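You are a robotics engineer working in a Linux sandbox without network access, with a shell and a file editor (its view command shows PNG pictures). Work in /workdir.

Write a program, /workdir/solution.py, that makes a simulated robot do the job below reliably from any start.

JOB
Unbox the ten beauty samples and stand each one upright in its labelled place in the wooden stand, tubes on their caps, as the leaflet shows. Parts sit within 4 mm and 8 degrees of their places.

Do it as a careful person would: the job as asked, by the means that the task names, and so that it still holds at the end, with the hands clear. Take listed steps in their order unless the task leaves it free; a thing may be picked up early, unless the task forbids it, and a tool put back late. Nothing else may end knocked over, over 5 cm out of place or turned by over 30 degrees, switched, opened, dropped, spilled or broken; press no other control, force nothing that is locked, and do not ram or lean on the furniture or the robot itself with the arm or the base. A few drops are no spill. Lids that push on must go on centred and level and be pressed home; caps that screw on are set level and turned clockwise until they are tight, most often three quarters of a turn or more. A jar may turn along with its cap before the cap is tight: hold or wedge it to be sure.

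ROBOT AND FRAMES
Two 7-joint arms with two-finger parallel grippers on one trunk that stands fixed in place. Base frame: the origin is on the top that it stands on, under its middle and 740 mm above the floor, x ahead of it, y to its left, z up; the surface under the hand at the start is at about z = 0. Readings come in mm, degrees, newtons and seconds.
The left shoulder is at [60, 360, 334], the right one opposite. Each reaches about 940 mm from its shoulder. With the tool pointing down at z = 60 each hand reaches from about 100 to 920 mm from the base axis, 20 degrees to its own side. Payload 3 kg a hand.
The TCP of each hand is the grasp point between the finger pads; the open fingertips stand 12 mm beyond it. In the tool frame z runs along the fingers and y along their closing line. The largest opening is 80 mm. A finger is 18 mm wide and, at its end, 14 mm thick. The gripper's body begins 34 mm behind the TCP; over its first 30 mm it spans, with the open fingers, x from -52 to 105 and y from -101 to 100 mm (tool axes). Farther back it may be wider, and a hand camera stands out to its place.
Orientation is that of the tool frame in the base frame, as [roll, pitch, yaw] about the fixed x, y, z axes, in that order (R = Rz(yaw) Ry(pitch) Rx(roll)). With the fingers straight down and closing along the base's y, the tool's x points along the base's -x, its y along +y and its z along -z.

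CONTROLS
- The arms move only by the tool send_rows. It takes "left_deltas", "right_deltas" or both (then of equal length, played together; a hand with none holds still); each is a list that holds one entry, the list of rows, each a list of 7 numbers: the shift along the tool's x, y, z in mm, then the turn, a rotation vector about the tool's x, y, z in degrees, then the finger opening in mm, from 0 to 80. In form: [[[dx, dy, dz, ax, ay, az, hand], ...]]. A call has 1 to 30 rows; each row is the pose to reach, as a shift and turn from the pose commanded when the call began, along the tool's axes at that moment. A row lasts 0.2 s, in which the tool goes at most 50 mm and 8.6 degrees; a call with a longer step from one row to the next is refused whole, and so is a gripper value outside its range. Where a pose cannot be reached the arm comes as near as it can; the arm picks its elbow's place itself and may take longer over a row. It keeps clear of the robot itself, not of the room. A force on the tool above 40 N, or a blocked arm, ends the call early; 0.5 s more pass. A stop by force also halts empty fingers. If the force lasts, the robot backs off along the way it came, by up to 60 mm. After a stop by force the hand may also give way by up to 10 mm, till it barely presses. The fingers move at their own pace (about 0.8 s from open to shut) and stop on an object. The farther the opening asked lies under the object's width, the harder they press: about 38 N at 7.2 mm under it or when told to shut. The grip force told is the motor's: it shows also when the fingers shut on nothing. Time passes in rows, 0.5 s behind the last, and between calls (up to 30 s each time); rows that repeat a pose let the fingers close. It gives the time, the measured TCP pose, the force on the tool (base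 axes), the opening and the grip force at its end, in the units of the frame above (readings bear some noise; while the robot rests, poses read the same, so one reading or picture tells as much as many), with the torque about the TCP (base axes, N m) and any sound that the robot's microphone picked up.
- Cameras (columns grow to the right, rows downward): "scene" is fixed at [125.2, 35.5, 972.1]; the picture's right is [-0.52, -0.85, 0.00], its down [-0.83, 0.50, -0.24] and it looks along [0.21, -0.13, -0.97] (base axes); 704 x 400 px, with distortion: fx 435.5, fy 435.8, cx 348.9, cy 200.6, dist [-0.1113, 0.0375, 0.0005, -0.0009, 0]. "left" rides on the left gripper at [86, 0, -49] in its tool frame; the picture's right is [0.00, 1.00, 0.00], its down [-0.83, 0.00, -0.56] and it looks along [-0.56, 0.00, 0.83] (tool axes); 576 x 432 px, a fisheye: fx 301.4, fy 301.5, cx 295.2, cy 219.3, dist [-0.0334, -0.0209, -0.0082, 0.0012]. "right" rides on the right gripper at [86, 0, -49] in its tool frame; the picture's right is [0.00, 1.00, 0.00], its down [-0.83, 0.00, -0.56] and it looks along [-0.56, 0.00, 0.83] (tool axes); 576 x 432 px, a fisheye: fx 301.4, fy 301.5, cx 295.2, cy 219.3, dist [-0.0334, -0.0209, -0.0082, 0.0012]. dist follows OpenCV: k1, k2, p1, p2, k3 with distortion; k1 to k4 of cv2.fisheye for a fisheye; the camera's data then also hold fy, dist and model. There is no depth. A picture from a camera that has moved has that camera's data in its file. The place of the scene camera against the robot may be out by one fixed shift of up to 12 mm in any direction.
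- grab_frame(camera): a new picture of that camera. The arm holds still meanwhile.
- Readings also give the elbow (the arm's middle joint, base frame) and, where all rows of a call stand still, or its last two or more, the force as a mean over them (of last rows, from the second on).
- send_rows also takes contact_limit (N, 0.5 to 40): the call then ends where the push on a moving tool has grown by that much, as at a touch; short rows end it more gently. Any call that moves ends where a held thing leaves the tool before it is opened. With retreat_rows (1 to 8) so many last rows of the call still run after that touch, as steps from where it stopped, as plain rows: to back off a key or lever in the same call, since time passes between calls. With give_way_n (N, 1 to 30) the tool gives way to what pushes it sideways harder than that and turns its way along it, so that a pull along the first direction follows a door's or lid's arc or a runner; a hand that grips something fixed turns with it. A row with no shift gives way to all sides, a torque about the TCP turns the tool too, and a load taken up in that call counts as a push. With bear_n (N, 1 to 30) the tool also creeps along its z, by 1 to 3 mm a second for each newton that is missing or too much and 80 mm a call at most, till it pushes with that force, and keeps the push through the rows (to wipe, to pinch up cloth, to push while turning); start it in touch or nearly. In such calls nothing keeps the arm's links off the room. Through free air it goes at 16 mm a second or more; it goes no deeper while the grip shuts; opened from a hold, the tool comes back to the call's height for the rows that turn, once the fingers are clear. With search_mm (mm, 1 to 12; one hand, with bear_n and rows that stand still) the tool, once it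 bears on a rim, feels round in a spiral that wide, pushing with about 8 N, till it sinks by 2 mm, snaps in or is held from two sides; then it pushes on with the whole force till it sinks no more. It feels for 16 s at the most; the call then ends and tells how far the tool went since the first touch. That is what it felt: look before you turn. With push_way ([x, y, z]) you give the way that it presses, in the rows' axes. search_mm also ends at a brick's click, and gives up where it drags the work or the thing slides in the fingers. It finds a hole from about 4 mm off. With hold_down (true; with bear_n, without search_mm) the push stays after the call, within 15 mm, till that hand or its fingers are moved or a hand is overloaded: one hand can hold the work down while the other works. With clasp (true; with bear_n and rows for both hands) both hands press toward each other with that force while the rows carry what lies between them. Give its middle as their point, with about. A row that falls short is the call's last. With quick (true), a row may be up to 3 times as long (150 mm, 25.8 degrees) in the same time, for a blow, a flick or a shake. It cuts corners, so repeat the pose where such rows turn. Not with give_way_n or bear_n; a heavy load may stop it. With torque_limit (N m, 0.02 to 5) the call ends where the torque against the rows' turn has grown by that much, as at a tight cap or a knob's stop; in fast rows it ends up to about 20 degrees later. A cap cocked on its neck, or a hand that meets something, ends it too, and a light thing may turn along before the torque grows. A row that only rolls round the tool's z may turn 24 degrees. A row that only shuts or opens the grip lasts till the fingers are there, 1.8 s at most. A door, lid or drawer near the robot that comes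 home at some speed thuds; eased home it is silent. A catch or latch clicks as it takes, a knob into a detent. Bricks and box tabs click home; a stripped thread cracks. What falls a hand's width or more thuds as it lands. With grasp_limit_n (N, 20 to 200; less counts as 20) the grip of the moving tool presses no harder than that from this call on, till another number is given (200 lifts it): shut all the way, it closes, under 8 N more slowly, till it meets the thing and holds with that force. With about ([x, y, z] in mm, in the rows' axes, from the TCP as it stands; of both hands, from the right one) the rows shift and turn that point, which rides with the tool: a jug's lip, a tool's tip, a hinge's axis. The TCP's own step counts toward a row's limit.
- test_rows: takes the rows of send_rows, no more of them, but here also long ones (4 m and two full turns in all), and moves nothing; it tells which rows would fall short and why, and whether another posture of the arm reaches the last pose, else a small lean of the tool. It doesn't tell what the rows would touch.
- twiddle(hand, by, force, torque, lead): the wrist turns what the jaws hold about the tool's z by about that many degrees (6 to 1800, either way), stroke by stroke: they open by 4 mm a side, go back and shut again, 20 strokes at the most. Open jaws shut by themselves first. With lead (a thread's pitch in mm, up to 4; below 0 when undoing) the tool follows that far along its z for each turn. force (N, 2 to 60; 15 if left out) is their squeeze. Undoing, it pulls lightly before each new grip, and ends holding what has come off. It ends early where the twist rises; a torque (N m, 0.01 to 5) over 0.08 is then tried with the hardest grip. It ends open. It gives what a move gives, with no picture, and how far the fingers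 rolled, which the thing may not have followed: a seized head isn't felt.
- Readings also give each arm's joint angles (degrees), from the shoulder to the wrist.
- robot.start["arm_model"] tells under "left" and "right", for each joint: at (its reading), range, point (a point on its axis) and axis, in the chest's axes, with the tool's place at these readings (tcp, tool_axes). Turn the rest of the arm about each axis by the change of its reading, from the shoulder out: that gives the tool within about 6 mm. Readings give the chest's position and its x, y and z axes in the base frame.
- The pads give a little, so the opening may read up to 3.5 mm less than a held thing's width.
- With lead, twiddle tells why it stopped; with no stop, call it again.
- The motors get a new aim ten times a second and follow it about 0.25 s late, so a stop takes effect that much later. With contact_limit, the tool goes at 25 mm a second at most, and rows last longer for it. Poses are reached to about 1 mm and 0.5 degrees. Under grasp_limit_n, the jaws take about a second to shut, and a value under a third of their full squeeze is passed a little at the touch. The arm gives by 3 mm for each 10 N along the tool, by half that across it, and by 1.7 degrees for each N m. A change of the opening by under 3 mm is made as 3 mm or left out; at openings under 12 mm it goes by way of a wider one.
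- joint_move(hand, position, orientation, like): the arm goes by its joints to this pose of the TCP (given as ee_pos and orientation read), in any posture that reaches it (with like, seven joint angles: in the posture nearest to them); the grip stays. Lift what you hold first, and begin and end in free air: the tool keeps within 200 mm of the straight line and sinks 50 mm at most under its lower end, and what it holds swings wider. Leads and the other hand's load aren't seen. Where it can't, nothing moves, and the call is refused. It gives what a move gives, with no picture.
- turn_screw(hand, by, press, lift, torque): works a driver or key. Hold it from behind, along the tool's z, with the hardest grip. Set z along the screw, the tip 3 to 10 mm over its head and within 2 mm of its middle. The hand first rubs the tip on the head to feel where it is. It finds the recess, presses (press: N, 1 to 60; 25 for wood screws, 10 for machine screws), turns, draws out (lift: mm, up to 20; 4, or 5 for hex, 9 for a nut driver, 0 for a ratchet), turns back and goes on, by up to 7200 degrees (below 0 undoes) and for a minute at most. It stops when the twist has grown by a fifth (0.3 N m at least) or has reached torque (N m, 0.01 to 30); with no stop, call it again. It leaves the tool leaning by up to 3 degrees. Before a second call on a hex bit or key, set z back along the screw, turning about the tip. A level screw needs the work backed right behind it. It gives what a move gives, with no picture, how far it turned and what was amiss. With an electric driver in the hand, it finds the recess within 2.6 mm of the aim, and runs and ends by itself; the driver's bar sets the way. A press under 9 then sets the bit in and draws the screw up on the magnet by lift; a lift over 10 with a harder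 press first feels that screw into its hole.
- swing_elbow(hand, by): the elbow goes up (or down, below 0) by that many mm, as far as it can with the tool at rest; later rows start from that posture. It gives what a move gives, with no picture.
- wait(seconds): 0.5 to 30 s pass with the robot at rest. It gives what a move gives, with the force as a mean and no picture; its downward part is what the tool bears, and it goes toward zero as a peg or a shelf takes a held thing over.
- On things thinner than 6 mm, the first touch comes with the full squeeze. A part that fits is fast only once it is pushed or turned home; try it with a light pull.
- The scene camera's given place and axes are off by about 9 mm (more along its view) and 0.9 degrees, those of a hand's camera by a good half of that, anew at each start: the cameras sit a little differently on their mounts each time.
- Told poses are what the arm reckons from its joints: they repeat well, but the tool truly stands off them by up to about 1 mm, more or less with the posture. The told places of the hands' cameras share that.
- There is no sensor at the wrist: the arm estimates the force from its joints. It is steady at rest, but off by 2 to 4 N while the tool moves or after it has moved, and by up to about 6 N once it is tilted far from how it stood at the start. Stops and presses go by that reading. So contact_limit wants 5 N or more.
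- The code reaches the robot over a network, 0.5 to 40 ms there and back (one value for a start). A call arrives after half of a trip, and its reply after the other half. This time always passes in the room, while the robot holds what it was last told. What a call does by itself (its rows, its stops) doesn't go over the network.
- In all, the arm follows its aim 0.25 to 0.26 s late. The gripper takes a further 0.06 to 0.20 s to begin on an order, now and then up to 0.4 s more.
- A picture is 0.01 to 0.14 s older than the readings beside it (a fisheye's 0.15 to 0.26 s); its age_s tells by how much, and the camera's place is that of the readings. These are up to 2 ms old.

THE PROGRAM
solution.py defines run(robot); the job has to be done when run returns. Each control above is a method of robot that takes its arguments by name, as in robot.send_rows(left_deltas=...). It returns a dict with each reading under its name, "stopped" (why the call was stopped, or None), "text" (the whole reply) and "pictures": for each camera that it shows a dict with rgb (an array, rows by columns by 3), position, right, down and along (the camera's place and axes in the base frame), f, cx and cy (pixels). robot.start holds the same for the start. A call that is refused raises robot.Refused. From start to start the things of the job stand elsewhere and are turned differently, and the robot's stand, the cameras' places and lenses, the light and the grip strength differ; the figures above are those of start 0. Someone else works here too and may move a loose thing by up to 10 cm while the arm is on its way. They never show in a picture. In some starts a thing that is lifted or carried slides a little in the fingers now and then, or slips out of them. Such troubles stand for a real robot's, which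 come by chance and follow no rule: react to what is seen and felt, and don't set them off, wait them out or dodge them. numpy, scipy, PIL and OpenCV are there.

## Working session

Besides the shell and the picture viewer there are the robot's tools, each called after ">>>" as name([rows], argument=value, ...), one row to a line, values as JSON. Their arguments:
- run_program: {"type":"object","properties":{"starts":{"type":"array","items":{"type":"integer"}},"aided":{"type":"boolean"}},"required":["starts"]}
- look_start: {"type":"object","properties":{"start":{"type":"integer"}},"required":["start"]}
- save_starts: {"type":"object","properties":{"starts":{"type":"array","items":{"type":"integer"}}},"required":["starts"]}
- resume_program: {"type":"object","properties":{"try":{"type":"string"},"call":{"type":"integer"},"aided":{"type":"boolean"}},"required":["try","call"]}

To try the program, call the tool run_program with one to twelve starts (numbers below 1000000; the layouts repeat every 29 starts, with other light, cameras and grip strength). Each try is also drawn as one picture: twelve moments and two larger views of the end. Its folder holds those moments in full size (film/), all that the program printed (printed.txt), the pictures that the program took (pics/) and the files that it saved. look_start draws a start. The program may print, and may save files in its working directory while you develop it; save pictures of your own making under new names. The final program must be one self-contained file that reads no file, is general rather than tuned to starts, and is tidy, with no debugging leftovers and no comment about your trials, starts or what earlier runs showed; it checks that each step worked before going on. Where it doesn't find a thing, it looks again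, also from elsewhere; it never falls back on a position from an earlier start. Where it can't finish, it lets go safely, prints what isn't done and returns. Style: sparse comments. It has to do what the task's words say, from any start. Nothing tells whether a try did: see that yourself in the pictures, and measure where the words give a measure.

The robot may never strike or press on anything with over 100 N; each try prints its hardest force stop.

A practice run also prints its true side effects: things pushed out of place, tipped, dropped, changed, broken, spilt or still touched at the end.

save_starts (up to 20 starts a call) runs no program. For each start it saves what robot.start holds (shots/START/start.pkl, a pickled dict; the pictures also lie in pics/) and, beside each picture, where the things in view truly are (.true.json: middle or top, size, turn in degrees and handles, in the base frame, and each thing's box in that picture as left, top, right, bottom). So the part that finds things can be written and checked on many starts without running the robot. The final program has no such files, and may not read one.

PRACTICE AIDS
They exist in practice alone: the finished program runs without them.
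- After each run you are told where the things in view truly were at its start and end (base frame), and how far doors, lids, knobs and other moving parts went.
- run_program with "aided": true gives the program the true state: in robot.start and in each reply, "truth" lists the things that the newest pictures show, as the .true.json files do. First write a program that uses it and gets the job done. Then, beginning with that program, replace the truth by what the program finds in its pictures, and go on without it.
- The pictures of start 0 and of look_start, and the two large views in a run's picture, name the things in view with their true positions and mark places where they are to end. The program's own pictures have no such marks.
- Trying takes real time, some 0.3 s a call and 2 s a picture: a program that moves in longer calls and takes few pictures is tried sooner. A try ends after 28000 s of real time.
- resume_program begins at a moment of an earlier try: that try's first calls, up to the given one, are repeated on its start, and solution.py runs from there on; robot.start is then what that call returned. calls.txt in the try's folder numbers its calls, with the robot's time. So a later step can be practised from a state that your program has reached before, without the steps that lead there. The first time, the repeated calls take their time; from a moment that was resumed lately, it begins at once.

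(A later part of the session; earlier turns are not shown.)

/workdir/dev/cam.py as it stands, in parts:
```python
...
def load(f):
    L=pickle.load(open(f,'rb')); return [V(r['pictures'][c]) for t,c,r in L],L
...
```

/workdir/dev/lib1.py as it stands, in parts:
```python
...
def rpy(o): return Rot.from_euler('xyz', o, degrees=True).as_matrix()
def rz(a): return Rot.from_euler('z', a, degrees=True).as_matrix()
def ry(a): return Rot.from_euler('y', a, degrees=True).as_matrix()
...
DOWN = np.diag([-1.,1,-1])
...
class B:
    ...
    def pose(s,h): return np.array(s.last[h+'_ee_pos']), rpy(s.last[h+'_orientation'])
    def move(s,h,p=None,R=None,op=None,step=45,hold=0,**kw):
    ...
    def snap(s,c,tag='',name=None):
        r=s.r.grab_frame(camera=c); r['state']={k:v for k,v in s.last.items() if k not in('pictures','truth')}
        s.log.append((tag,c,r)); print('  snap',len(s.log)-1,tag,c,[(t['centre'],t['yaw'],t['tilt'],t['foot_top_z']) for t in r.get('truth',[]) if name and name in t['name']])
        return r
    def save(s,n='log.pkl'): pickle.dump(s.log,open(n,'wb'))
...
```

```bash
cd /workdir; d=$(ls -d runs/* | tail -1); cut -c1-230 $d/printed.txt | sed 's/  */ /g'
```

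```text
r [ 420. -150. 330.] err [0.2 0. 0. ] [ 0. -0.1 0.1] q [ 26 -23 4 143 2 60 29] F [0.8, 1.3, 0.2] op 79.9 0.0 t 1.5 
l [400. 400. 300.] err [ 0. 0.3 -0.2] [-0. -0.2 -0. ] q [ -4 -36 -3 157 -2 58 -5] F [0.4, -0.4, -1.8] op 79.9 0.0 t 2.8 
r [446. 30. 200.] err [0. 0.1 0.6] [ 0.1 -0.1 -0. ] q [ 36 10 9 127 -2 43 -43] F [-0.4, -0.9, 0.3] op 29.9 0.1 t 5.7 
r [446. 30. 93.] err [ 0.4 -0.2 0.3] [0.1 0. 0. ] q [ 39 23 6 127 -4 30 -42] F [0.5, 0.3, 0.5] op 29.9 0.2 t 6.8 
r [446. 30. 93.] err [-0.5 0.1 0.1] [0.1 0. 0. ] q [ 39 23 6 128 -4 30 -42] F [0.1, 0.4, 0.1] op 0.7 40.3 t 8.1 
r [446. 30. 93.] err [-0.4 0. 0. ] [0.1 0. 0. ] q [ 39 23 6 128 -4 30 -42] F [0.1, 0.4, 0.3] op 19.7 0.1 t 9.7 
 snap 0 sach right [([446.0, 30.0, 44.0], -90.0, 0, [4.0, 84.0])]
r [446. 30. 90.] err [-0.5 0. 0.5] [0. 0. 0.] q [ 39 23 6 128 -5 29 -41] F [0.5, 0.2, 0.9] op 19.7 0.0 t 10.4 
r [446. 30. 90.] err [-0.5 -0.1 0.4] [0.1 0. 0. ] q [ 39 23 6 128 -5 29 -42] F [0.3, 0.3, 1.1] op 1.4 40.0 t 11.5 
r [446. 30. 90.] err [-0.5 -0.1 0.4] [0. 0. 0.] q [ 39 23 6 128 -5 29 -41] F [0.3, 0.3, 1.1] op 20.1 0.1 t 12.8 
 snap 1 sach right [([446.0, 30.0, 44.0], -90.0, 0, [4.0, 84.0])]
r [446. 30. 86.] err [-0.3 0. 0.4] [0.1 0. 0. ] q [ 39 24 6 127 -5 29 -41] F [0.5, 0.0, 1.6] op 20.1 0.0 t 13.6 
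r [446. 30. 86.] err [-0.3 0. 0.4] [ 0.1 -0. -0.1] q [ 39 24 6 127 -5 29 -41] F [0.5, 0.2, 1.7] op 1.7 39.9 t 14.7 
r [446. 30. 86.] err [-0.3 0. 0.3] [ 0.1 -0. -0.1] q [ 39 24 6 127 -5 29 -41] F [0.4, 0.0, 1.7] op 19.7 0.1 t 16.0 
 snap 2 sach right [([446.0, 30.0, 44.0], -90.0, 1, [4.0, 84.0])]
r [446. 30. 80.] err [-0.3 0.1 0.3] [0. 0. 0.] q [ 39 25 6 127 -5 28 -41] F [0.3, 0.3, 0.6] op 19.7 0.0 t 16.7 
r [446. 30. 80.] err [-0.3 0.1 0.2] [ 0. 0. -0.1] q [ 39 25 6 127 -5 28 -41] F [0.7, 0.4, 0.8] op 3.1 39.6 t 17.9 
r [446. 30. 80.] err [-0.3 0.1 0.1] [ 0. 0. -0.1] q [ 39 25 6 127 -5 28 -41] F [0.6, 0.5, 0.8] op 20.1 0.2 t 19.2 
 snap 3 sach right [([442.0, 30.0, 44.0], -90.0, 6, [4.0, 84.0])]
r [446. 30. 200.] err [ 0.2 -0.3 0.9] [ 0.1 -0.1 -0. ] q [ 37 10 8 126 -2 43 -43] F [1.3, -0.1, -1.9] op 20.1 0.0 t 20.3 
r [ 400. -150. 330.] err [-0.1 0. -0.3] [ 0.2 -0. -0.1] q [ 30 -26 1 145 1 60 -59] F [1.3, 1.5, 1.0] op 20.1 0.1 t 22.0 
===== mask
l [259.9 215. 200. ] err [-0.54 0.5 -0.2 ] [ 0.1 -0.1 -0. ] q [ 5 -47 35 174 33 61 9] F [0.4, 0.5, -1.0] op 50.0 0.1 t 24.0 
l [259.9 215. 83.6] err [-0.14 -0.3 0.15] [-0. 0. 0.] q [-29 -30 83 172 67 41 -12] F [-1.3, 0.4, -0.7] op 50.0 0.0 t 25.4 
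 snap 4 pre mask left [([295.0, 215.0, 33.0], -90.0, 99, [12.0, 54.0])]
l [259.9 215. 38.6] err [-0.14 -0.5 0.25] [-0. -0.1 0. ] q [-58 -24 113 168 77 30 -21] F [-0.6, -1.1, 1.7] op 50.0 0.0 t 27.8 
l [259.9 215. 38.6] err [-0.24 -0.5 0.15] [-0. -0.1 -0.1] q [-58 -24 113 168 77 30 -21] F [-0.7, -0.9, 1.7] op 25.5 40.4 t 29.1 
 snap 5 grip mask left [([295.0, 215.0, 33.0], -89.0, 100, [11.0, 55.0])]
l [259.9 215. 198.6] err [-0.34 -0.4 -0.15] [-0. 0. 0.] q [-11 -58 53 172 49 72 -3] F [0.1, 2.2, -1.3] op 25.5 40.0 t 30.8 
 snap 6 held mask left [([295.0, 215.0, 193.0], -89.0, 100, [171.0, 215.0])]
l [400. 90. 202.] err [-101.3 89.5 -2.2] [-0.1 72.6 0.2] q [-12 -99 82 174 85 82 -6] F [0.1, 0.0, -0.3] op 25.8 39.9 t 32.2 {'left hand out of reach, approached as far as the arm can': 'row 4 (row 4: joint 2, 4 at its e
 snap 7 up mask left [([326.0, 179.0, 160.0], -83.0, 142, [112.0, 208.0])]
r [400. 30. 362.] err [ 0. 0.5 -0.1] [-0.1 0. -0.1] q [ 36 -6 12 121 2 65 -42] F [0.2, -0.7, 0.0] op 29.9 0.0 t 33.9 
 snap 8 far mask right [([326.0, 179.0, 160.0], -83.0, 142, [112.0, 208.0])]
r [400. 90. 317.] err [ 0. 0. -0.2] [-0.1 0.1 -0.1] q [ 38 4 15 116 -1 60 -36] F [-0.3, 1.4, 1.2] op 29.9 0.0 t 35.1 
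 snap 9 pre2 mask right [([326.0, 179.0, 160.0], -82.0, 142, [112.0, 208.0])]
r [400. 90. 272.] err [-0.1 0. 0.1] [-0. -0. -0.1] q [ 38 7 15 120 -2 54 -36] F [0.0, 1.5, 1.6] op 29.9 0.1 t 37.4 
r [400. 90. 272.] err [-0.1 0. 0.1] [-0. -0. -0.1] q [ 38 7 15 120 -2 54 -36] F [-0.2, 1.4, 1.7] op 0.0 31.3 t 38.7 
 snap 10 both mask right [([326.0, 179.0, 160.0], -83.0, 142, [112.0, 208.0])]
l [298.7 179.5 199.8] err [0.3 0.5 0. ] [ 0. -0.1 -0. ] q [-12 -99 82 174 85 82 -6] F [0.3, -0.2, 0.0] op 59.5 0.0 t 40.2 {'heard': 'thud'}
 snap 11 let mask left [([296.0, 165.0, 33.0], -78.0, 99, [12.0, 54.0])]
l [340. 90. 202.] err [-23.9 53.2 -1.2] [-0.6 -0.5 -0.2] q [-17 -92 82 167 84 76 -4] F [-0.9, 3.8, 1.5] op 59.5 0.0 t 41.2 {'left hand out of reach, approached as far as the arm can': 'row 2 (row 2: the arm would meet the 
 snap 12 back mask left [([296.0, 165.0, 33.0], -78.0, 99, [12.0, 54.0])]
r [400. 30. 272.] err [-0.5 -0.2 0.8] [ 0.1 -0. -0.1] q [ 35 -1 14 129 0 52 -41] F [0.6, 2.3, 0.4] op 0.0 31.1 t 42.3 
 snap 13 held2 mask right [([296.0, 165.0, 33.0], -78.0, 99, [12.0, 54.0])]
l [330. 300. 280.] err [ 0.5 -1. 2.2] [ 0.4 0.4 -0. ] q [-42 -74 51 164 48 85 -30] F [0.7, 0.0, 0.4] op 59.5 0.0 t 43.9 
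r [ 402. -338.8 272. ] err [-0.8 -0.1 -0.6] [0.3 0.1 0. ] q [ 18 -34 -15 160 -10 54 -79] F [0.3, 2.9, 0.2] op 0.0 30.9 t 46.2 
r [ 402. -338.8 134. ] err [-0.1 -0.6 0. ] [-0. 0.1 0. ] q [ 20 -11 -18 166 -8 24 -81] F [1.5, 0.8, 1.3] op 0.0 31.1 t 47.7 
 snap 14 hover mask right [([296.0, 165.0, 33.0], -78.0, 99, [12.0, 54.0])]
r [ 402. -338.8 102. ] err [-0.4 0.2 0.3] [0.1 0.1 0. ] q [ 22 -3 -19 166 -3 17 -84] F [0.8, 1.7, 0.9] op 0.0 30.6 t 49.8 
 snap 15 in mask right [([296.0, 165.0, 33.0], -78.0, 99, [12.0, 54.0])]
r [ 402. -338.8 102. ] err [-0.4 0.3 0.2] [0.1 0.1 0. ] q [ 22 -3 -19 166 -3 17 -84] F [0.8, 1.5, 0.7] op 29.9 0.1 t 51.4 
r [ 402. -338.8 220. ] err [-0.7 0.1 -0.1] [ 0. 0.1 -0.1] q [ 18 -27 -16 164 -11 43 -79] F [2.3, 1.5, -0.4] op 29.9 0.0 t 52.7 
 snap 16 done mask right [([296.0, 165.0, 33.0], -78.0, 99, [12.0, 54.0])]
===== hand cream
l [263.9 37. 200. ] err [-0.28 -0.7 -0.9 ] [0.9 0.6 0.1] q [-27 -68 78 147 68 88 6] F [-0.3, 0.8, -1.9] op 44.5 0.1 t 54.6 
l [263.9 37. 83. ] err [-0.78 1. -0.8 ] [0.6 0.6 0. ] q [-36 -50 101 149 75 61 4] F [-0.7, 0.2, 0.2] op 44.5 0.0 t 55.9 
 snap 17 pre hand cream left [([294.0, 37.0, 32.0], -90.0, 99, [14.0, 49.0])]
l [263.9 37. 38. ] err [-0.98 1.5 -0.3 ] [ 0.4 0.6 -0.1] q [-45 -48 113 147 79 54 1] F [0.2, -0.6, 2.0] op 44.5 0.0 t 58.3 
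l [263.9 37. 38. ] err [-1.08 1.7 -0.2 ] [ 0.7 0.6 -0. ] q [-45 -48 113 147 79 54 2] F [-0.9, -0.4, -0.9] op 20.7 40.2 t 59.4 
 snap 18 grip hand cream left [([297.0, 38.0, 32.0], -91.0, 99, [14.0, 49.0])]
l [263.9 37. 198. ] err [-0.38 -0.2 -0.6 ] [ 0.8 0.6 -0. ] q [-20 -46 76 149 56 69 14] F [-1.0, -0.2, -0.6] op 20.7 40.2 t 60.9 
 snap 19 held hand cream left [([298.0, 36.0, 191.0], -91.0, 99, [174.0, 209.0])]
l [398.8 90. 202. ] err [-0.07 -0.8 -1.6 ] [ 0.9 0.5 -0.1] q [-34 -89 129 154 87 -21 36] F [0.1, -0.3, 0.5] op 20.7 39.6 t 64.6 
 snap 20 up hand cream left [([399.0, 89.0, 235.0], -92.0, 2, [192.0, 278.0])]
r [400. 30. 346.] err [-0.6 -0.3 0.2] [ 0.1 -0.1 -0.2] q [ 22 -6 26 123 3 62 47] F [0.2, -0.2, -0.1] op 45.9 0.1 t 67.7 
 snap 21 far hand cream right [([399.0, 89.0, 235.0], -92.0, 2, [192.0, 278.0])]
r [400. 90. 301.] err [-0.3 -0.1 0. ] [ 0.1 -0.1 -0.1] q [ 25 5 29 118 -3 58 55] F [0.9, -0.9, 1.3] op 45.9 0.0 t 68.9 
 snap 22 pre2 hand cream right [([399.0, 89.0, 235.0], -92.0, 2, [192.0, 278.0])]
r [400. 90. 256.] err [-0.4 0.3 0.2] [ 0.1 -0.1 -0.1] q [ 25 8 28 121 -5 52 57] F [-0.7, -0.3, 2.0] op 45.9 0.0 t 71.2 
r [400. 90. 256.] err [-0.1 -1. 0.1] [-0. 0. -0.2] q [ 25 8 28 121 -5 52 57] F [-2.0, -1.8, 1.6] op 28.9 40.2 t 72.5 
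 snap 23 both hand cream right [([399.0, 89.0, 235.0], -92.0, 1, [192.0, 278.0])]
l [398.8 90. 202. ] err [ 0.23 -0.1 -0.6 ] [0.5 0.6 0. ] q [-34 -89 128 154 86 -21 36] F [-0.8, 0.5, 0.7] op 54.7 0.0 t 74.0 
 snap 24 let hand cream left [([399.0, 90.0, 235.0], -92.0, 1, [192.0, 278.0])]
l [340. 90. 202.] err [ 0.2 -0.2 -0.5] [ 0.6 0.6 -0.1] q [ -2 -98 130 168 52 7 78] F [0.5, -1.3, 1.3] op 54.7 0.0 t 76.0 
 snap 25 back hand cream left [([399.0, 90.0, 235.0], -92.0, 1, [192.0, 278.0])]
r [400. 30. 256.] err [0.5 0. 0.4] [-0. -0.1 -0.1] q [ 22 0 27 130 0 50 49] F [-1.7, 2.2, 0.5] op 28.9 40.1 t 77.1 
 snap 26 held2 hand cream right [([400.0, 30.0, 235.0], -92.0, 1, [193.0, 278.0])]
l [330. 300. 280.] err [ 5.1 -97.7 -35.6] [ 0.5 -41.2 -0.5] q [ 21 -23 46 166 119 -24 -59] F [1.4, 0.8, -0.6] op 54.7 0.0 t 79.5 {'left hand out of reach, approached as far as the arm can': 'row 7 (row 7: the arm would meet t
r [326. -96.5 256. ] err [-0.7 -0.2 -0.2] [ 0.1 -0.1 -0.1] q [ 24 -26 21 156 12 49 36] F [1.9, 2.0, -0.2] op 28.9 40.0 t 80.8 
r [326. -96.5 100. ] err [-0.2 0.4 -0.2] [ 0.1 -0.1 -0.1] q [ 18 2 26 161 -2 18 47] F [0.3, 0.2, 0.4] op 28.9 40.0 t 82.3 
 snap 27 hover hand cream right [([325.0, -96.0, 79.0], -92.0, 1, [36.0, 122.0])]
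r [326. -96.5 68. ] err [ 0. -0.3 4. ] [-0. 0. -0.1] stopped in row 8 (right hand): the force on the tool changed by as much as was asked; the q [ 20 8 21 160 -14 13 55] F [-0.4, -0.3, 1.7] op 28.9 40.0 t 84.6 
 snap 28 in hand cream right [([326.0, -97.0, 51.0], -92.0, 1, [8.0, 93.0])]
r [326. -96.8 72. ] err [ 0. -0.1 -0.1] [0. 0. 0.] q [ 20 8 21 160 -14 13 55] F [0.1, 0.4, 0.9] op 45.9 0.1 t 86.0 
r [326. -96.5 220. ] err [-0.6 -0.1 -0.9] [-0. -0.1 -0.1] q [ 21 -22 26 158 14 42 35] F [0.9, 0.8, -0.1] op 45.9 0.1 t 87.5 
 snap 29 done hand cream right [([326.0, -96.0, 51.0], -92.0, 0, [8.0, 93.0])]
===== serum
l [269.5 125. 200. ] err [25.2 30.3 16. ] [ 0.2 -16.3 -0.3] q [ 26 -9 27 146 163 -33 -114] F [1.2, 1.3, 0.6] op 51.7 0.1 t 88.9 {'left hand out of reach, approached as far as the arm can': 'row 4 (row 4: joint 5, 6 at 
l [269.5 125. 83. ] err [-0.7 -1. -0.2] [-0.2 0.3 0.1] q [ 53 13 21 158 103 -20 -32] F [2.7, 0.2, 0.0] op 51.7 0.2 t 90.4 
 snap 30 pre serum left [([300.0, 134.0, 34.0], -93.0, 90, [24.0, 44.0])]
l [269.5 125. 38. ] err [-0.5 0. 19.6] [0. 0.2 0.1] stopped in row 2 (left hand): the force on the tool changed by as much as was asked; the c q [ 58 17 15 163 78 -20 -6] F [0.5, 0.7, 3.5] op 51.7 0.0 t 92.3 
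l [269. 125. 57.6] err [-0.5 -0.8 0.5] [-0.3 0.2 0. ] q [ 58 16 15 163 78 -20 -6] F [1.4, 0.5, 0.5] op 0.0 31.4 t 93.8 
 snap 31 grip serum left [([300.0, 126.0, 34.0], -92.0, 90, [24.0, 44.0])]
l [269.5 125. 198. ] err [ 0.4 -0.7 0.3] [-0.3 0. 0. ] q [ 34 -4 29 146 157 -32 -98] F [-1.2, 0.4, -0.9] op 0.0 31.0 t 95.5 
 snap 32 held serum left [([300.0, 126.0, 34.0], -92.0, 90, [24.0, 44.0])]
l [396. 90. 204.] err [-114.6 30.8 -5.1] [ 0.1 66.8 0.2] q [ 34 -4 35 149 140 -32 -77] F [0.3, -0.3, 0.5] op 0.0 30.9 t 96.4 {'left hand out of reach, approached as far as the arm can': 'row 2 (row 2: the arm would meet t
 snap 33 up serum left [([300.0, 126.0, 34.0], -92.0, 90, [24.0, 44.0])]
r [400. 30. 344.] err [-37. -61.7 -61.9] [-0.2 -0.1 -0.1] q [ 89 -18 -41 141 -15 54 59] F [-1.1, 0.4, -0.1] op 49.0 0.1 t 99.0 {'right hand out of reach, approached as far as the arm can': 'row 3 (row 3: the arm would meet th
 snap 34 far serum right [([300.0, 126.0, 34.0], -92.0, 90, [24.0, 44.0])]
r [400. 90. 299.] err [ -37.1 -121.9 -16.9] [-0.1 -0.2 -0.2] q [ 89 -18 -40 141 -15 53 59] F [-0.9, 0.4, -0.1] op 49.0 0.0 t 99.7 {'right hand out of reach, approached as far as the arm can': 'row 1 (row 1: the arm would meet
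 snap 35 pre2 serum right [([300.0, 126.0, 34.0], -92.0, 90, [24.0, 44.0])]
r [400. 90. 254.] err [ -5.7 -19.2 4.3] [ 0.1 0.3 -0.2] q [158 -82 -77 118 -76 97 98] F [0.3, -0.5, 1.2] op 49.0 0.0 t 106.6 {'right hand out of reach, approached as far as the arm can': 'row 3 (row 3: the arm would meet th
r [394.3 70.8 258.3] err [0. 0. 0.] [0. 0. 0.] q [158 -82 -77 118 -76 97 98] F [0.3, -0.5, 1.1] op 0.0 28.1 t 107.9 
 snap 36 both serum right [([300.0, 126.0, 34.0], -92.0, 90, [24.0, 44.0])]
l [281.4 120.8 198.9] err [0.1 0. 0.1] [ 0. -0.1 0. ] q [ 34 -4 35 149 140 -32 -77] F [0.3, -0.4, 0.4] op 61.9 0.0 t 109.7 
 snap 37 let serum left [([300.0, 126.0, 34.0], -92.0, 90, [24.0, 44.0])]
l [340. 90. 204.] err [-58.5 30.8 -5. ] [ 0. -0.1 0. ] q [ 34 -4 35 149 140 -32 -77] F [0.5, -0.4, 0.5] op 61.9 0.0 t 110.4 {'left hand out of reach, approached as far as the arm can': 'row 1 (row 1: the arm would meet the
 snap 38 back serum left [([300.0, 126.0, 34.0], -92.0, 90, [24.0, 44.0])]
r [400. 30. 254.] err [-0.3 -0.3 0.7] [ 0. -0.2 0.3] q [150 -80 -77 124 -75 95 95] F [0.3, 1.7, -0.2] op 0.0 28.0 t 111.3 
 snap 39 held2 serum right [([300.0, 126.0, 34.0], -92.0, 90, [24.0, 44.0])]
l [330. 300. 280.] err [ -33.1 -123.2 -56.9] [ -0.3 -16.5 -0.4] q [ 34 -12 16 149 163 -33 -117] F [-1.7, 0.4, 0.0] op 61.9 0.1 t 112.4 {'left hand out of reach, approached as far as the arm can': 'row 2 (row 2: joint 5, 
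r [ 326. -342.7 254. ] err [ 1.1 -0.7 0.2] [-0.1 -0.2 0.3] q [ 62 -84 -58 167 -58 91 51] F [0.1, 1.6, 1.1] op 0.0 28.2 t 114.9 
r [ 326. -342.7 98. ] err [ 2.4 -0.7 0. ] [-0.1 -0. 0.4] q [-57 -50 88 172 82 50 -47] F [0.8, 1.5, 1.6] op 0.0 28.3 t 118.8 
 snap 40 hover serum right [([300.0, 126.0, 34.0], -92.0, 90, [24.0, 44.0])]
r [ 326. -342.7 66. ] err [ 2.5 -0.6 0.5] [-0.1 -0. 0.4] q [-66 -47 100 169 90 46 -52] F [1.0, 0.5, 1.5] op 0.0 28.5 t 120.9 
 snap 41 in serum right [([300.0, 126.0, 34.0], -92.0, 90, [24.0, 44.0])]
r [ 326. -342.7 66. ] err [ 2.4 -0.6 0.4] [-0.1 -0. 0.4] q [-66 -47 100 170 90 46 -52] F [1.0, 0.3, 1.4] op 47.6 0.1 t 122.6 
r [ 326. -342.7 220. ] err [ 1.5 -0.2 -0.1] [ 0. -0.3 0.3] q [-44 -68 57 171 54 72 -37] F [1.4, 1.9, 0.9] op 47.6 0.1 t 124.2 
 snap 42 done serum right [([300.0, 126.0, 34.0], -92.0, 90, [24.0, 44.0])]
```

```bash
cd /workdir && cat > dev/kin.py <<'EOF'
import numpy as np
def rot(axis,deg):
    a=np.radians(np.asarray(deg,float)); c,s=np.cos(a),np.sin(a); R=np.zeros(a.shape+(3,3)); i,j=(axis+1)%3,(axis+2)%3
    R[...,axis,axis]=1; R[...,i,i]=R[...,j,j]=c; R[...,j,i]=s; R[...,i,j]=-s
    return R
def mv(R,v): return np.einsum('...ij,...j->...i',R,np.asarray(v,float))
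def T(R): return np.swapaxes(R,-1,-2)
LIM=np.array([[-164.0, 164.0], [-99.0, 99.0], [-164.0, 164.0], [6.0, 174.0], [-164.0, 164.0], [-33.0, 179.0], [-209.0, 119.0]])
class Kin:
    def __init__(s,h):
        s.sign=np.array([1,1,1,1,1,1,1.]) if h=='right' else np.array([-1,1,-1,1,-1,1,-1.])
        s.S=np.array([60,-360 if h=='right' else 360,334.])
    def frames(s,q):
        q=np.asarray(q,float)*s.sign; Rs=[]; R=np.eye(3)
        for i in range(7): R=R@rot(2-i%2,q[...,i]); Rs.append(R)
        E=s.S+mv(Rs[2],[82.5,0,316]); W=E+mv(Rs[3],[-82.5,0,384]); P=W+mv(Rs[5],[-88,0,207])
        return Rs,E,W,P
    def fk(s,q):
        Rs,E,W,P=s.frames(q); return P,Rs[6]
    def ik(s,p,R,step=3):
        q7=np.arange(LIM[6,0]+1,LIM[6,1],step); R6=R@rot(2,-q7*s.sign[6]); D=p-mv(R6,[-88,0,207])-s.S
        L1,L2=np.hypot(82.5,316),np.hypot(82.5,384)
        with np.errstate(invalid='ignore'):
            q4=26.757+np.degrees(np.arccos(((D*D).sum(-1)-L1*L1-L2*L2)/(2*L1*L2)))
            D4=mv(rot(1,-q4),[82.5,0,316])+[-82.5,0,384]; D6=mv(T(R6),D); out=[]
            for a in(1,-1):
                q6=np.degrees(a*np.arccos(D4[:,2]/np.hypot(D6[:,0],D6[:,2]))-np.arctan2(D6[:,0],D6[:,2])); q6=(q6+107)%360-107
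                D5=mv(rot(1,q6),D6); q5=np.degrees(np.arctan2(-D5[:,1]/D4[:,0],D5[:,0]/D4[:,0]))
                R3=R6@rot(1,-q6)@rot(2,-q5)@rot(1,-q4)
                for b in(1,-1):
                    q=np.c_[np.degrees([np.arctan2(b*R3[:,1,2],b*R3[:,0,2]),b*np.arccos(np.clip(R3[:,2,2],-1,1)),np.arctan2(b*R3[:,2,1],-b*R3[:,2,0])]).T,q4,q5,q6,q7*s.sign[6]]
                    out.append(q*s.sign)
        q=np.vstack(out); return q[margin(q)>0]
def margin(q): return np.minimum(q-LIM[:,0],LIM[:,1]-q).min(-1)
EOF
cd dev; python3 -c "
from kin import *
from lib1 import *
L=pickle.load(open('../runs/006_start2/log.pkl','rb'))
for t,c,r in L[::4]:
  for h in('left','right'):
    st=r['state'];K=Kin(h);p,R=K.fk(st[h+'_joint angles']);Q=K.ik(p,R)
    print(h,(p-st[h+'_ee_pos']).round(1),Rot.from_matrix(R.T@rpy(st[h+'_orientation'])).magnitude()*57.3,len(Q),np.abs(K.fk(Q)[0]-p).max().round(3),np.abs(Q-st[h+'_joint angles']).max(1).min().round(1))
K=Kin('right')
for p in([276,-443,76],[276,-387,50],[276,-338,72],[326,-343,72],[446,310,92],[446,260,92],[352,-439,110]):
  for yaw in (0,90):
    Q=K.ik(np.array(p),rz(yaw)@DOWN); m=margin(Q); print(p,yaw,len(Q),m.max().round() if len(Q) else '',Q[m.argmax()].round() if len(Q) else '')
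"
cd ..; cat > dev/e4.py <<'EOF'
def run(robot):
    b=B(robot)
    def jm(h,q):
        p,R=Kin(h).fk(q); t0=b.last['t']; w=time.time()
        try: b.last=robot.joint_move(hand=h,position=p.tolist(),orientation=Rot.from_matrix(R).as_euler('xyz',degrees=True).tolist(),like=[float(x) for x in q])
        except robot.Refused as e: print('refused',np.round(q),e); return
        b.cmd[h]=(p,R); p1,R1=b.pose(h)
        print('jm',h,np.round(q),'dq',np.array(b.last[h+'_joint angles'])-q,'dp',p1-p,round(b.last['t']-t0,1),round(time.time()-w,1),{k:v for k,v in b.last.items() if k not in robot.start and 'allow' not in k},b.last['stopped'])
    def best(h,p,R,sel=None):
        Q=Kin(h).ik(np.array(p,float),R)
        if sel: Q=Q[sel(Q)]
        q0=np.array(b.last[h+'_joint angles'])
        return Q[np.argmax(np.minimum(margin(Q),25)-.03*np.abs(Q-q0).sum(1))]
    jm('right',best('right',[400,-250,330],DOWN))
    jm('left',best('left',[400,400,330],DOWN))
    jm('right',best('right',[402,-250,330],DOWN))
    jm('right',best('right',[402,-250,330],DOWN,lambda Q:Q[:,4]>30))
    jm('right',best('right',[276,-387,200],DOWN,lambda Q:Q[:,4]>70))
    print(robot.test_rows(right_deltas=[[[0,0,k*30.,0,0,0,80] for k in range(1,6)]]))
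    b.move('right',[276,-387,110]); b.snap('scene')
    b.move('right',[276,-387,200])
    jm('right',best('right',[276,-387,200],DOWN,lambda Q:Q[:,4]<-70))
    print(robot.test_rows(right_deltas=[[[0,0,k*30.,0,0,0,80] for k in range(1,6)]]))
    b.move('right',[276,-387,110]); b.snap('scene')
    b.move('right',[276,-387,200])
    jm('right',best('right',[400,-250,330],DOWN,lambda Q:abs(Q[:,4])<10))
    for k in range(6):
        jm('right',best('right',[400,-250+40*k,330],rz(10*k)@DOWN))
    print(robot.test_rows(right_deltas=[[[0,0,-900.,0,0,0,80]]]))
    b.save()
EOF
cat dev/lib1.py dev/kin.py dev/e4.py > solution.py
```

```text
left [-0.3  0.5  0.2] 0.11686006547520177 71 0.001 1.8
right [-0.2 -0.1 -0.1] 0.10098600787305782 47 0.001 2.9
left [0.1 0.3 0.1] 0.06092572928626477 62 0.002 3.1
right [-0.1 -0.2 -0.4] 0.1046763085101899 68 0.001 1.8
left [ 0.  -0.4  0.1] 0.05816500388822951 32 0.001 110.2
right [ 0.1 -0.2  0.3] 0.09892932448463973 65 0.001 8.2
left [0.3 0.2 0.3] 0.12021699259896007 62 0.002 4.9
right [0.2 0.2 0.8] 0.1645129170999738 57 0.001 5.0
left [-0.2  0.2 -0.3] 0.13695403319209298 65 0.001 1.9
right [0.5 0.3 0.4] 0.09820491229917454 65 0.001 0.8
left [-0.1  0.2 -0. ] 0.06077165059947566 101 0.002 2.2
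right [0.2 0.1 0.3] 0.08548431238581337 65 0.001 0.8
left [-0.4 -0.3  0. ] 0.09040663801199694 105 0.002 3.3
right [0.2 0.2 0.3] 0.09739911874285438 56 0.001 4.9
left [-0.4 -0.2 -0.4] 0.1375901444796982 56 0.001 0.9
right [-0.  -0.2 -0.1] 0.06263750223070408 100 0.002 2.8
left [-0.3  0.3 -0.1] 0.10860654586585168 39 0.002 7.4
right [0.2 0.2 0.5] 0.0857008607960149 61 0.002 0.2
left [ 0.2 -0.1 -0.2] 0.03691930045083855 52 0.002 6.0
right [ 0.3  0.  -0.3] 0.04554537528186479 58 0.001 1.2
left [ 0.4  0.2 -0. ] 0.05348667162803609 15 0.002 2.2
right [ 0.3 -0.1  0.3] 0.1450129938484885 56 0.002 5.4
[276, -443, 76] 0 74 16.0 [ -58.   12.   47.  157.  147.  -17. -160.]
[276, -443, 76] 90 59 16.0 [  17.   13.  -49.  157. -146.  -17.   26.]
[276, -387, 50] 0 78 15.0 [ -19.   14.   23.  159.  148.  -10. -145.]
[276, -387, 50] 90 67 15.0 [   5.   14.  -23.  159. -148.  -10.   41.]
[276, -338, 72] 0 73 14.0 [ -28.   11.   44.  160.  148.  -15. -133.]
[276, -338, 72] 90 74 15.0 [  38.   11.  -43.  159. -149.  -15.   56.]
[326, -343, 72] 0 85 14.0 [ -25.   16.   37.  150.  149.  -19. -139.]
[326, -343, 72] 90 86 14.0 [  33.   16.  -38.  150. -148.  -19.   56.]
[446, 310, 92] 0 30 40.0 [62. 59. -3. 62.  3. 59. 59.]
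[446, 310, 92] 90 30 40.0 [ 62.  59.  -3.  62.   3.  59. -31.]
[446, 260, 92] 0 35 50.0 [57. 49.  2. 80. -2. 51. 59.]
[446, 260, 92] 90 35 50.0 [ 57.  49.   2.  80.  -2.  51. -31.]
[352, -439, 110] 0 89 8.0 [ 98.  66. -89. 166.  84.  67. -67.]
[352, -439, 110] 90 102 8.0 [  98.   66.  -89.  166.   84.   67. -157.]
```

>>> run_program(starts=[14])

```text
start 14: the program crashed; ended at 7 s after 4 calls; force stops 0; side effects: none; picture: runs/007_start14/film.png
truly, at the start (base frame, mm): large taming cream sachet middle [396.0, 260.0, 54.0], turned -90.0 degrees; small taming cream sachet middle [396.0, 80.0, 44.0], turned -90.0 degrees; dry shampoo can middle [394.0, 167.0, 57.0], turned -90.0 degrees; mint mask tube middle [245.0, 265.0, 33.0], turned -90.0 degrees; mini hand cream tube middle [244.0, 87.0, 32.0], turned -90.0 degrees; square polish bottle middle [283.0, 8.0, 34.0], turned 122.0 degrees; scent vial middle [336.0, 275.0, 36.0], turned -90.0 degrees; square lipstick middle [334.0, 140.0, 39.0], turned -90.0 degrees; lip balm pot middle [334.0, 210.0, 23.0], turned -90.0 degrees; serum carton middle [244.0, 175.0, 34.0], turned -90.0 degrees; sample stand leaflet middle [568.0, -67.0, 133.0], turned -91.0 degrees; sample stand middle [306.0, -170.0, 23.0], turned -90.0 degrees; open july box middle [306.0, 175.0, 17.0], turned -90.0 degrees
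truly, at the end (base frame, mm): large taming cream sachet middle [396.0, 260.0, 54.0], turned -90.0 degrees; small taming cream sachet middle [396.0, 80.0, 44.0], turned -90.0 degrees; dry shampoo can middle [394.0, 167.0, 57.0], turned -90.0 degrees; mint mask tube middle [245.0, 265.0, 33.0], turned -90.0 degrees; mini hand cream tube middle [244.0, 87.0, 32.0], turned -90.0 degrees; square polish bottle middle [283.0, 8.0, 34.0], turned 122.0 degrees; scent vial middle [336.0, 275.0, 36.0], turned -90.0 degrees; square lipstick middle [334.0, 140.0, 39.0], turned -90.0 degrees; lip balm pot middle [334.0, 210.0, 23.0], turned -90.0 degrees; serum carton middle [244.0, 175.0, 34.0], turned -90.0 degrees; sample stand middle [306.0, -170.0, 23.0], turned -90.0 degrees; sample stand leaflet middle [568.0, -67.0, 133.0], turned -91.0 degrees; open july box middle [306.0, 175.0, 17.0], turned -90.0 degrees
jm right [ 34. -35. -15. 152.  -9.  63.  26.] dq [-0.38 -0.01  0.3   0.01  0.36 -0.12 -0.3 ] dp [-0.2  0.2  0.4] 1.9 0.7 {} None
jm left [ -7. -37.   0. 154.   0.  63.  -7.] dq [ 0.14 -0.09 -0.1   0.07 -0.04 -0.07  0.1 ] dp [-0.1 -0.2 -0.2] 1.5 0.5 {} None
jm right [ 34. -35. -15. 151. -10.  63.  26.] dq [-0.63  0.03  0.52 -0.01  0.49 -0.12 -0.4 ] dp [-0.  -0.   0.4] 0.7 0.2 {} None
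jm right [-32. -47.  44. 150.  32.  72. -10.] dq [ 2.59  1.57 -2.01  0.28 -1.9  -1.12  1.4 ] dp [-0.2 -0.3  0.4] 2.4 0.7 {} None
Traceback (most recent call last):
  File "solution.py", line 90, in run
    jm('right',best('right',[276,-387,200],DOWN,lambda Q:Q[:,4]>70))
               ~~~~^^^^^^^^^^^^^^^^^^^^^^^^^^^^^^^^^^^^^^^^^^^^^^^^
  File "solution.py", line 85, in best
    return Q[np.argmax(np.minimum(margin(Q),25)-.03*np.abs(Q-q0).sum(1))]
             ~~~~~~~~~^^^^^^^^^^^^^^^^^^^^^^^^^^^^^^^^^^^^^^^^^^^^^^^^^^
ValueError: attempt to get argmax of an empty sequence
```

```bash
cd /workdir; d=$(ls -d runs/* | tail -1); cut -c1-420 $d/printed.txt | sed 's/  */ /g' | head -12
```

```text
jm right [ 34. -35. -15. 152. -9. 63. 26.] dq [-0.38 -0.01 0.3 0.01 0.36 -0.12 -0.3 ] dp [-0.2 0.2 0.4] 1.9 0.7 {} None
jm left [ -7. -37. 0. 154. 0. 63. -7.] dq [ 0.14 -0.09 -0.1 0.07 -0.04 -0.07 0.1 ] dp [-0.1 -0.2 -0.2] 1.5 0.5 {} None
jm right [ 34. -35. -15. 151. -10. 63. 26.] dq [-0.63 0.03 0.52 -0.01 0.49 -0.12 -0.4 ] dp [-0. -0. 0.4] 0.7 0.2 {} None
jm right [-32. -47. 44. 150. 32. 72. -10.] dq [ 2.59 1.57 -2.01 0.28 -1.9 -1.12 1.4 ] dp [-0.2 -0.3 0.4] 2.4 0.7 {} None
Traceback (most recent call last):
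 File "solution.py", line 90, in run
 jm('right',best('right',[276,-387,200],DOWN,lambda Q:Q[:,4]>70))
 ~~~~^^^^^^^^^^^^^^^^^^^^^^^^^^^^^^^^^^^^^^^^^^^^^^^^
```

```bash
cd /workdir && python3 - <<'EOF'
s=open('dev/e4.py').read()
s=s.replace("lambda Q:Q[:,4]>70","lambda Q:Q[:,4]>40").replace("lambda Q:Q[:,4]<-70","lambda Q:Q[:,4]<-40")
s=s.replace("    b.save()","""    jm('right',best('right',[276,-387,200],DOWN,lambda Q:Q[:,4]>120))
    b.move('right',[276,-387,110]); b.snap('scene')
    b.move('right',[276,-387,200]);
    b.save()""")
open('dev/e4.py','w').write(s)
EOF
cd dev; python3 -c "
from kin import *
from lib1 import *
K=Kin('right')
for p in([276,-387,200],[276,-387,120],[276,-387,50]):
    Q=K.ik(np.array(p),DOWN,8); print(p); print(Q[Q[:,0]<40].round().astype(int)[::2])
"; cd ..
cat dev/lib1.py dev/kin.py dev/e4.py > solution.py
```

```text
[276, -387, 200]
[]
[276, -387, 120]
[[ -96    8   96  159  159  -24 -160]
 [ -95   14   99  161  146  -26 -144]
 [ -93   22  101  163  132  -30 -128]
 [-101  -23   79  164 -131  -30  112]]
[276, -387, 50]
[[ -15   14   15  157  159  -10 -160]
 [ -20   14   24  159  147  -10 -144]
 [ -25   14   32  161  134  -10 -128]
 [ -31   13   41  165  121  -10 -112]
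 [ -39   13   51  168  107  -11  -96]
 [  34   15  -60  171  -97  -13   72]
 [  21   13  -47  167 -113  -11   88]
 [  14   13  -38  163 -126  -10  104]
 [-146  -15  120  171  -97  -13   72]
 [-159  -13  133  167 -113  -11   88]]
```

>>> run_program(starts=[14], aided=true)

```text
start 14: the program crashed; ended at 6 s after 4 calls; force stops 0; side effects: none; picture: runs/008_start14/film.png
truly, at the start (base frame, mm): large taming cream sachet middle [396.0, 260.0, 54.0], turned -90.0 degrees; small taming cream sachet middle [396.0, 80.0, 44.0], turned -90.0 degrees; dry shampoo can middle [394.0, 167.0, 57.0], turned -90.0 degrees; mint mask tube middle [245.0, 265.0, 33.0], turned -90.0 degrees; mini hand cream tube middle [244.0, 87.0, 32.0], turned -90.0 degrees; square polish bottle middle [283.0, 8.0, 34.0], turned 122.0 degrees; scent vial middle [336.0, 275.0, 36.0], turned -90.0 degrees; square lipstick middle [334.0, 140.0, 39.0], turned -90.0 degrees; lip balm pot middle [334.0, 210.0, 23.0], turned -90.0 degrees; serum carton middle [244.0, 175.0, 34.0], turned -90.0 degrees; sample stand leaflet middle [568.0, -67.0, 133.0], turned -91.0 degrees; sample stand middle [306.0, -170.0, 23.0], turned -90.0 degrees; open july box middle [306.0, 175.0, 17.0], turned -90.0 degrees
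truly, at the end (base frame, mm): large taming cream sachet middle [396.0, 260.0, 54.0], turned -90.0 degrees; small taming cream sachet middle [396.0, 80.0, 44.0], turned -90.0 degrees; dry shampoo can middle [394.0, 167.0, 57.0], turned -90.0 degrees; mint mask tube middle [245.0, 265.0, 33.0], turned -90.0 degrees; mini hand cream tube middle [244.0, 87.0, 32.0], turned -90.0 degrees; square polish bottle middle [283.0, 8.0, 34.0], turned 122.0 degrees; scent vial middle [336.0, 275.0, 36.0], turned -90.0 degrees; square lipstick middle [334.0, 140.0, 39.0], turned -90.0 degrees; lip balm pot middle [334.0, 210.0, 23.0], turned -90.0 degrees; serum carton middle [244.0, 175.0, 34.0], turned -90.0 degrees; sample stand middle [306.0, -170.0, 23.0], turned -90.0 degrees; sample stand leaflet middle [568.0, -67.0, 133.0], turned -91.0 degrees; open july box middle [306.0, 175.0, 17.0], turned -90.0 degrees
jm right [ 34. -35. -15. 152.  -9.  63.  26.] dq [-0.48 -0.21  0.3   0.31  0.36 -0.42 -0.3 ] dp [-0.6 -0.3 -0.4] 1.8 0.6 {} None
jm left [ -7. -37.   0. 154.   0.  63.  -7.] dq [ 0.14 -0.09 -0.1   0.07 -0.14 -0.07  0.2 ] dp [ 0.1 -0.   0.1] 1.3 0.4 {} None
jm right [ 34. -35. -15. 151. -10.  63.  26.] dq [-0.73  0.03  0.52  0.19  0.49 -0.32 -0.4 ] dp [-0.   0.1 -0.7] 0.7 0.2 {} None
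jm right [-32. -47.  44. 150.  32.  72. -10.] dq [ 2.69  1.67 -1.91  0.18 -2.2  -1.32  2.  ] dp [-0.1  0.6 -0.4] 2.4 0.8 {} None
Traceback (most recent call last):
  File "solution.py", line 90, in run
    jm('right',best('right',[276,-387,200],DOWN,lambda Q:Q[:,4]>40))
               ~~~~^^^^^^^^^^^^^^^^^^^^^^^^^^^^^^^^^^^^^^^^^^^^^^^^
  File "solution.py", line 85, in best
    return Q[np.argmax(np.minimum(margin(Q),25)-.03*np.abs(Q-q0).sum(1))]
             ~~~~~~~~~^^^^^^^^^^^^^^^^^^^^^^^^^^^^^^^^^^^^^^^^^^^^^^^^^^
ValueError: attempt to get argmax of an empty sequence
```

```bash
cd /workdir; d=$(ls -d runs/* | tail -1); cut -c1-420 $d/printed.txt | sed 's/  */ /g' | head -16
```

```text
jm right [ 34. -35. -15. 152. -9. 63. 26.] dq [-0.48 -0.21 0.3 0.31 0.36 -0.42 -0.3 ] dp [-0.6 -0.3 -0.4] 1.8 0.6 {} None
jm left [ -7. -37. 0. 154. 0. 63. -7.] dq [ 0.14 -0.09 -0.1 0.07 -0.14 -0.07 0.2 ] dp [ 0.1 -0. 0.1] 1.3 0.4 {} None
jm right [ 34. -35. -15. 151. -10. 63. 26.] dq [-0.73 0.03 0.52 0.19 0.49 -0.32 -0.4 ] dp [-0. 0.1 -0.7] 0.7 0.2 {} None
jm right [-32. -47. 44. 150. 32. 72. -10.] dq [ 2.69 1.67 -1.91 0.18 -2.2 -1.32 2. ] dp [-0.1 0.6 -0.4] 2.4 0.8 {} None
Traceback (most recent call last):
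 File "solution.py", line 90, in run
 jm('right',best('right',[276,-387,200],DOWN,lambda Q:Q[:,4]>40))
 ~~~~^^^^^^^^^^^^^^^^^^^^^^^^^^^^^^^^^^^^^^^^^^^^^^^^
 File "solution.py", line 85, in best
 return Q[np.argmax(np.minimum(margin(Q),25)-.03*np.abs(Q-q0).sum(1))]
 ~~~~~~~~~^^^^^^^^^^^^^^^^^^^^^^^^^^^^^^^^^^^^^^^^^^^^^^^^^^
```

```bash
cd /workdir && cat > dev/e5.py <<'EOF'
def run(robot):
    b=B(robot)
    def jm(h,p,R):
        Q=Kin(h).ik(np.array(p,float),R); q0=np.array(b.last[h+'_joint angles'])
        q=Q[np.argmax(np.minimum(margin(Q),20)-.03*np.abs(Q-q0).sum(1))]
        b.last=robot.joint_move(hand=h,position=[float(x) for x in p],orientation=Rot.from_matrix(R).as_euler('xyz',degrees=True).tolist(),like=[float(x) for x in q])
        b.cmd[h]=(np.array(p,float),R); print(h,q.round(),b.last['stopped'])
    def cam(h,target,dist,az,el):
        R=rz(az)@ry(-(el-34.2))@DOWN
        c=np.array(target)-R@np.array([-0.562,0,0.827])*dist
        jm(h,c-R@np.array([86,0,-49.]),R); b.move(h,hold=1)
    jm('right',[420,-200,330],DOWN); jm('left',[400,400,330],DOWN)
    for az,t in((0,[356,125,30]),(-60,[356,100,30]),(-100,[356,-100,30]),(-30,[356,-100,30])):
        if az==-100: jm('right',[400,-520,380],DOWN)
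        cam('left',t,330,az,25); b.snap('left','cal')
    jm('left',[400,400,330],DOWN); jm('right',[420,-200,330],DOWN)
    P=np.array([400,-60,330.])
    def job(name,g,R,op,dz):
        jm('right',[g[0],g[1],250],R); b.move('right',np.array(g)+[0,0,45],op=op,hold=1); b.snap('right','pre '+name,name)
        b.move('right',g,contact_limit=8); b.move('right',op=0,hold=1); b.move('right',[g[0],g[1],250]); b.move('right',P,hold=1); b.snap('right','held '+name,name)
        cam('left',P-[0,0,dz],215,-90,88); b.snap('left','side '+name,name)
        jm('left',[400,400,330],DOWN)
        b.move('right',[g[0],g[1],250]); b.move('right',np.array(g)+[0,0,30]); b.move('right',g,contact_limit=8); b.move('right',op=op,hold=2); b.move('right',[g[0],g[1],250])
    job('polish',[384,25,70],DOWN,30,30)
    job('lipstick',[384,90,72],DOWN,34,30)
    job('vial',[386,225,68],DOWN,30,30)
    job('mask',[260,215,39],DOWN,44,10)
    job('hand cream',[264,37,38],DOWN,44,10)
    b.save()
EOF
cat dev/lib1.py dev/kin.py dev/e5.py > solution.py
```

```text
(no output)
```

>>> run_program(starts=[2], aided=true)

```text
start 2: the program crashed; ended at 68 s after 52 calls; force stops 0; side effects: none; picture: runs/009_start2/film.png
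truly, at the start (base frame, mm): large taming cream sachet middle [446.0, 210.0, 54.0], turned -90.0 degrees; small taming cream sachet middle [446.0, 30.0, 44.0], turned -90.0 degrees; dry shampoo can middle [444.0, 117.0, 57.0], turned -90.0 degrees; mint mask tube middle [295.0, 215.0, 33.0], turned -90.0 degrees; mini hand cream tube middle [294.0, 37.0, 32.0], turned -90.0 degrees; square polish bottle middle [384.0, 25.0, 38.0], turned -90.0 degrees; scent vial middle [386.0, 225.0, 36.0], turned -90.0 degrees; square lipstick middle [384.0, 90.0, 39.0], turned -90.0 degrees; lip balm pot middle [384.0, 160.0, 23.0], turned -90.0 degrees; serum carton middle [293.0, 125.0, 34.0], turned -90.0 degrees; sample stand leaflet middle [612.0, -66.0, 133.0], turned -90.0 degrees; open july box middle [356.0, 125.0, 17.0], turned -90.0 degrees; sample stand middle [356.0, -220.0, 23.0], turned -90.0 degrees
truly, at the end (base frame, mm): large taming cream sachet middle [446.0, 210.0, 54.0], turned -90.0 degrees; small taming cream sachet middle [446.0, 30.0, 44.0], turned -90.0 degrees; dry shampoo can middle [444.0, 117.0, 57.0], turned -90.0 degrees; mint mask tube middle [295.0, 215.0, 33.0], turned -90.0 degrees; mini hand cream tube middle [294.0, 37.0, 32.0], turned -90.0 degrees; square polish bottle middle [384.0, 25.0, 38.0], turned -90.0 degrees; scent vial middle [386.0, 225.0, 36.0], turned -90.0 degrees; square lipstick middle [384.0, 90.0, 39.0], turned -90.0 degrees; lip balm pot middle [384.0, 160.0, 23.0], turned -90.0 degrees; serum carton middle [293.0, 125.0, 34.0], turned -90.0 degrees; open july box middle [356.0, 125.0, 17.0], turned -90.0 degrees; sample stand leaflet middle [612.0, -66.0, 133.0], turned -90.0 degrees; sample stand middle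 [356.0, -220.0, 23.0], turned -90.0 degrees
 ]  q [-52 -27 102 122  32  57  32] F [1.5, 1.6, -0.8] op 19.0 40.2 t 52.6 
r [400. -60. 330.] err [-0.3 -0.2  0.2] [-0.2  0.  -0.1]  q [-23 -32  58 135  29  66  18] F [0.5, 2.0, 0.6] op 19.0 40.3 t 54.1 
  snap 8 held lipstick right [([400.0, -60.0, 295.0], -90.0, 0, [260.0, 330.0])]
left [   4.  -28.   23.  151.   78.   58. -112.] None
l [400.   64.5 348. ] err [ 0.1   0.39 -0.07] [-0.   0.1  0.2]  q [   6  -28   21  152   78   57 -112] F [2.8, -1.9, -0.7] op 79.9 0.0 t 57.9 
  snap 9 side lipstick left [([400.0, -60.0, 295.0], -90.0, 0, [260.0, 330.0])]
left [-29. -40.  20. 154.  14.  65. -19.] None
r [384.  90. 250.] err [ 0.  -0.9  0.1] [-0.1  0.  -0.1]  q [-53 -25 103 122  29  56  34] F [0.4, -0.1, 0.3] op 19.0 39.9 t 62.2 
r [384.  90. 102.] err [ 0.2 -0.8 -0.7] [-0.1  0.  -0.1]  q [-71 -39 125 123  48  43  22] F [-0.1, 1.4, 1.2] op 19.0 40.3 t 63.5 
r [384.  90.  72.] err [-0.3 -0.1  2.4] [-0.1  0.  -0. ] stopped in row 1 (right hand): the force on the tool changed by as much as was asked; the  q [-74 -41 130 122  51  41  21] F [0.8, 2.3, 2.1] op 19.0 40.2 t 65.5 
r [383.7  89.9  74.4] err [0. 0. 0.] [0. 0. 0.]  q [-74 -41 130 122  51  41  21] F [0.8, 1.9, 1.4] op 34.0 0.0 t 66.8 
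r [384.  90. 250.] err [ 0.  -0.7 -0.8] [ 0.1 -0.1 -0.1]  q [-54 -25 104 122  29  56  34] F [0.4, 2.2, -0.4] op 34.0 0.1 t 68.1 
Traceback (most recent call last):
  File "solution.py", line 98, in run
    job('vial',[386,225,68],DOWN,30,30)
    ~~~^^^^^^^^^^^^^^^^^^^^^^^^^^^^^^^^
  File "solution.py", line 91, in job
    jm('right',[g[0],g[1],250],R); b.move('right',np.array(g)+[0,0,45],op=op,hold=1); b.snap('right','pre '+name,name)
    ~~^^^^^^^^^^^^^^^^^^^^^^^^^^^
  File "solution.py", line 78, in jm
    b.last=robot.joint_move(hand=h,position=[float(x) for x in p],orientation=Rot.from_matrix(R).as_euler('xyz',degrees=True).tolist(),like=[float(x) for x in q])
           ~~~~~~~~~~~~~~~~^^^^^^^^^^^^^^^^^^^^^^^^^^^^^^^^^^^^^^^^^^^^^^^^^^^^^^^^^^^^^^^^^^^^^^^^^^^^^^^^^^^^^^^^^^^^^^^^^^^^^^^^^^^^^^^^^^^^^^^^^^^^^^^^^^^^^^^
Refused: it found no way there; nothing moved
```

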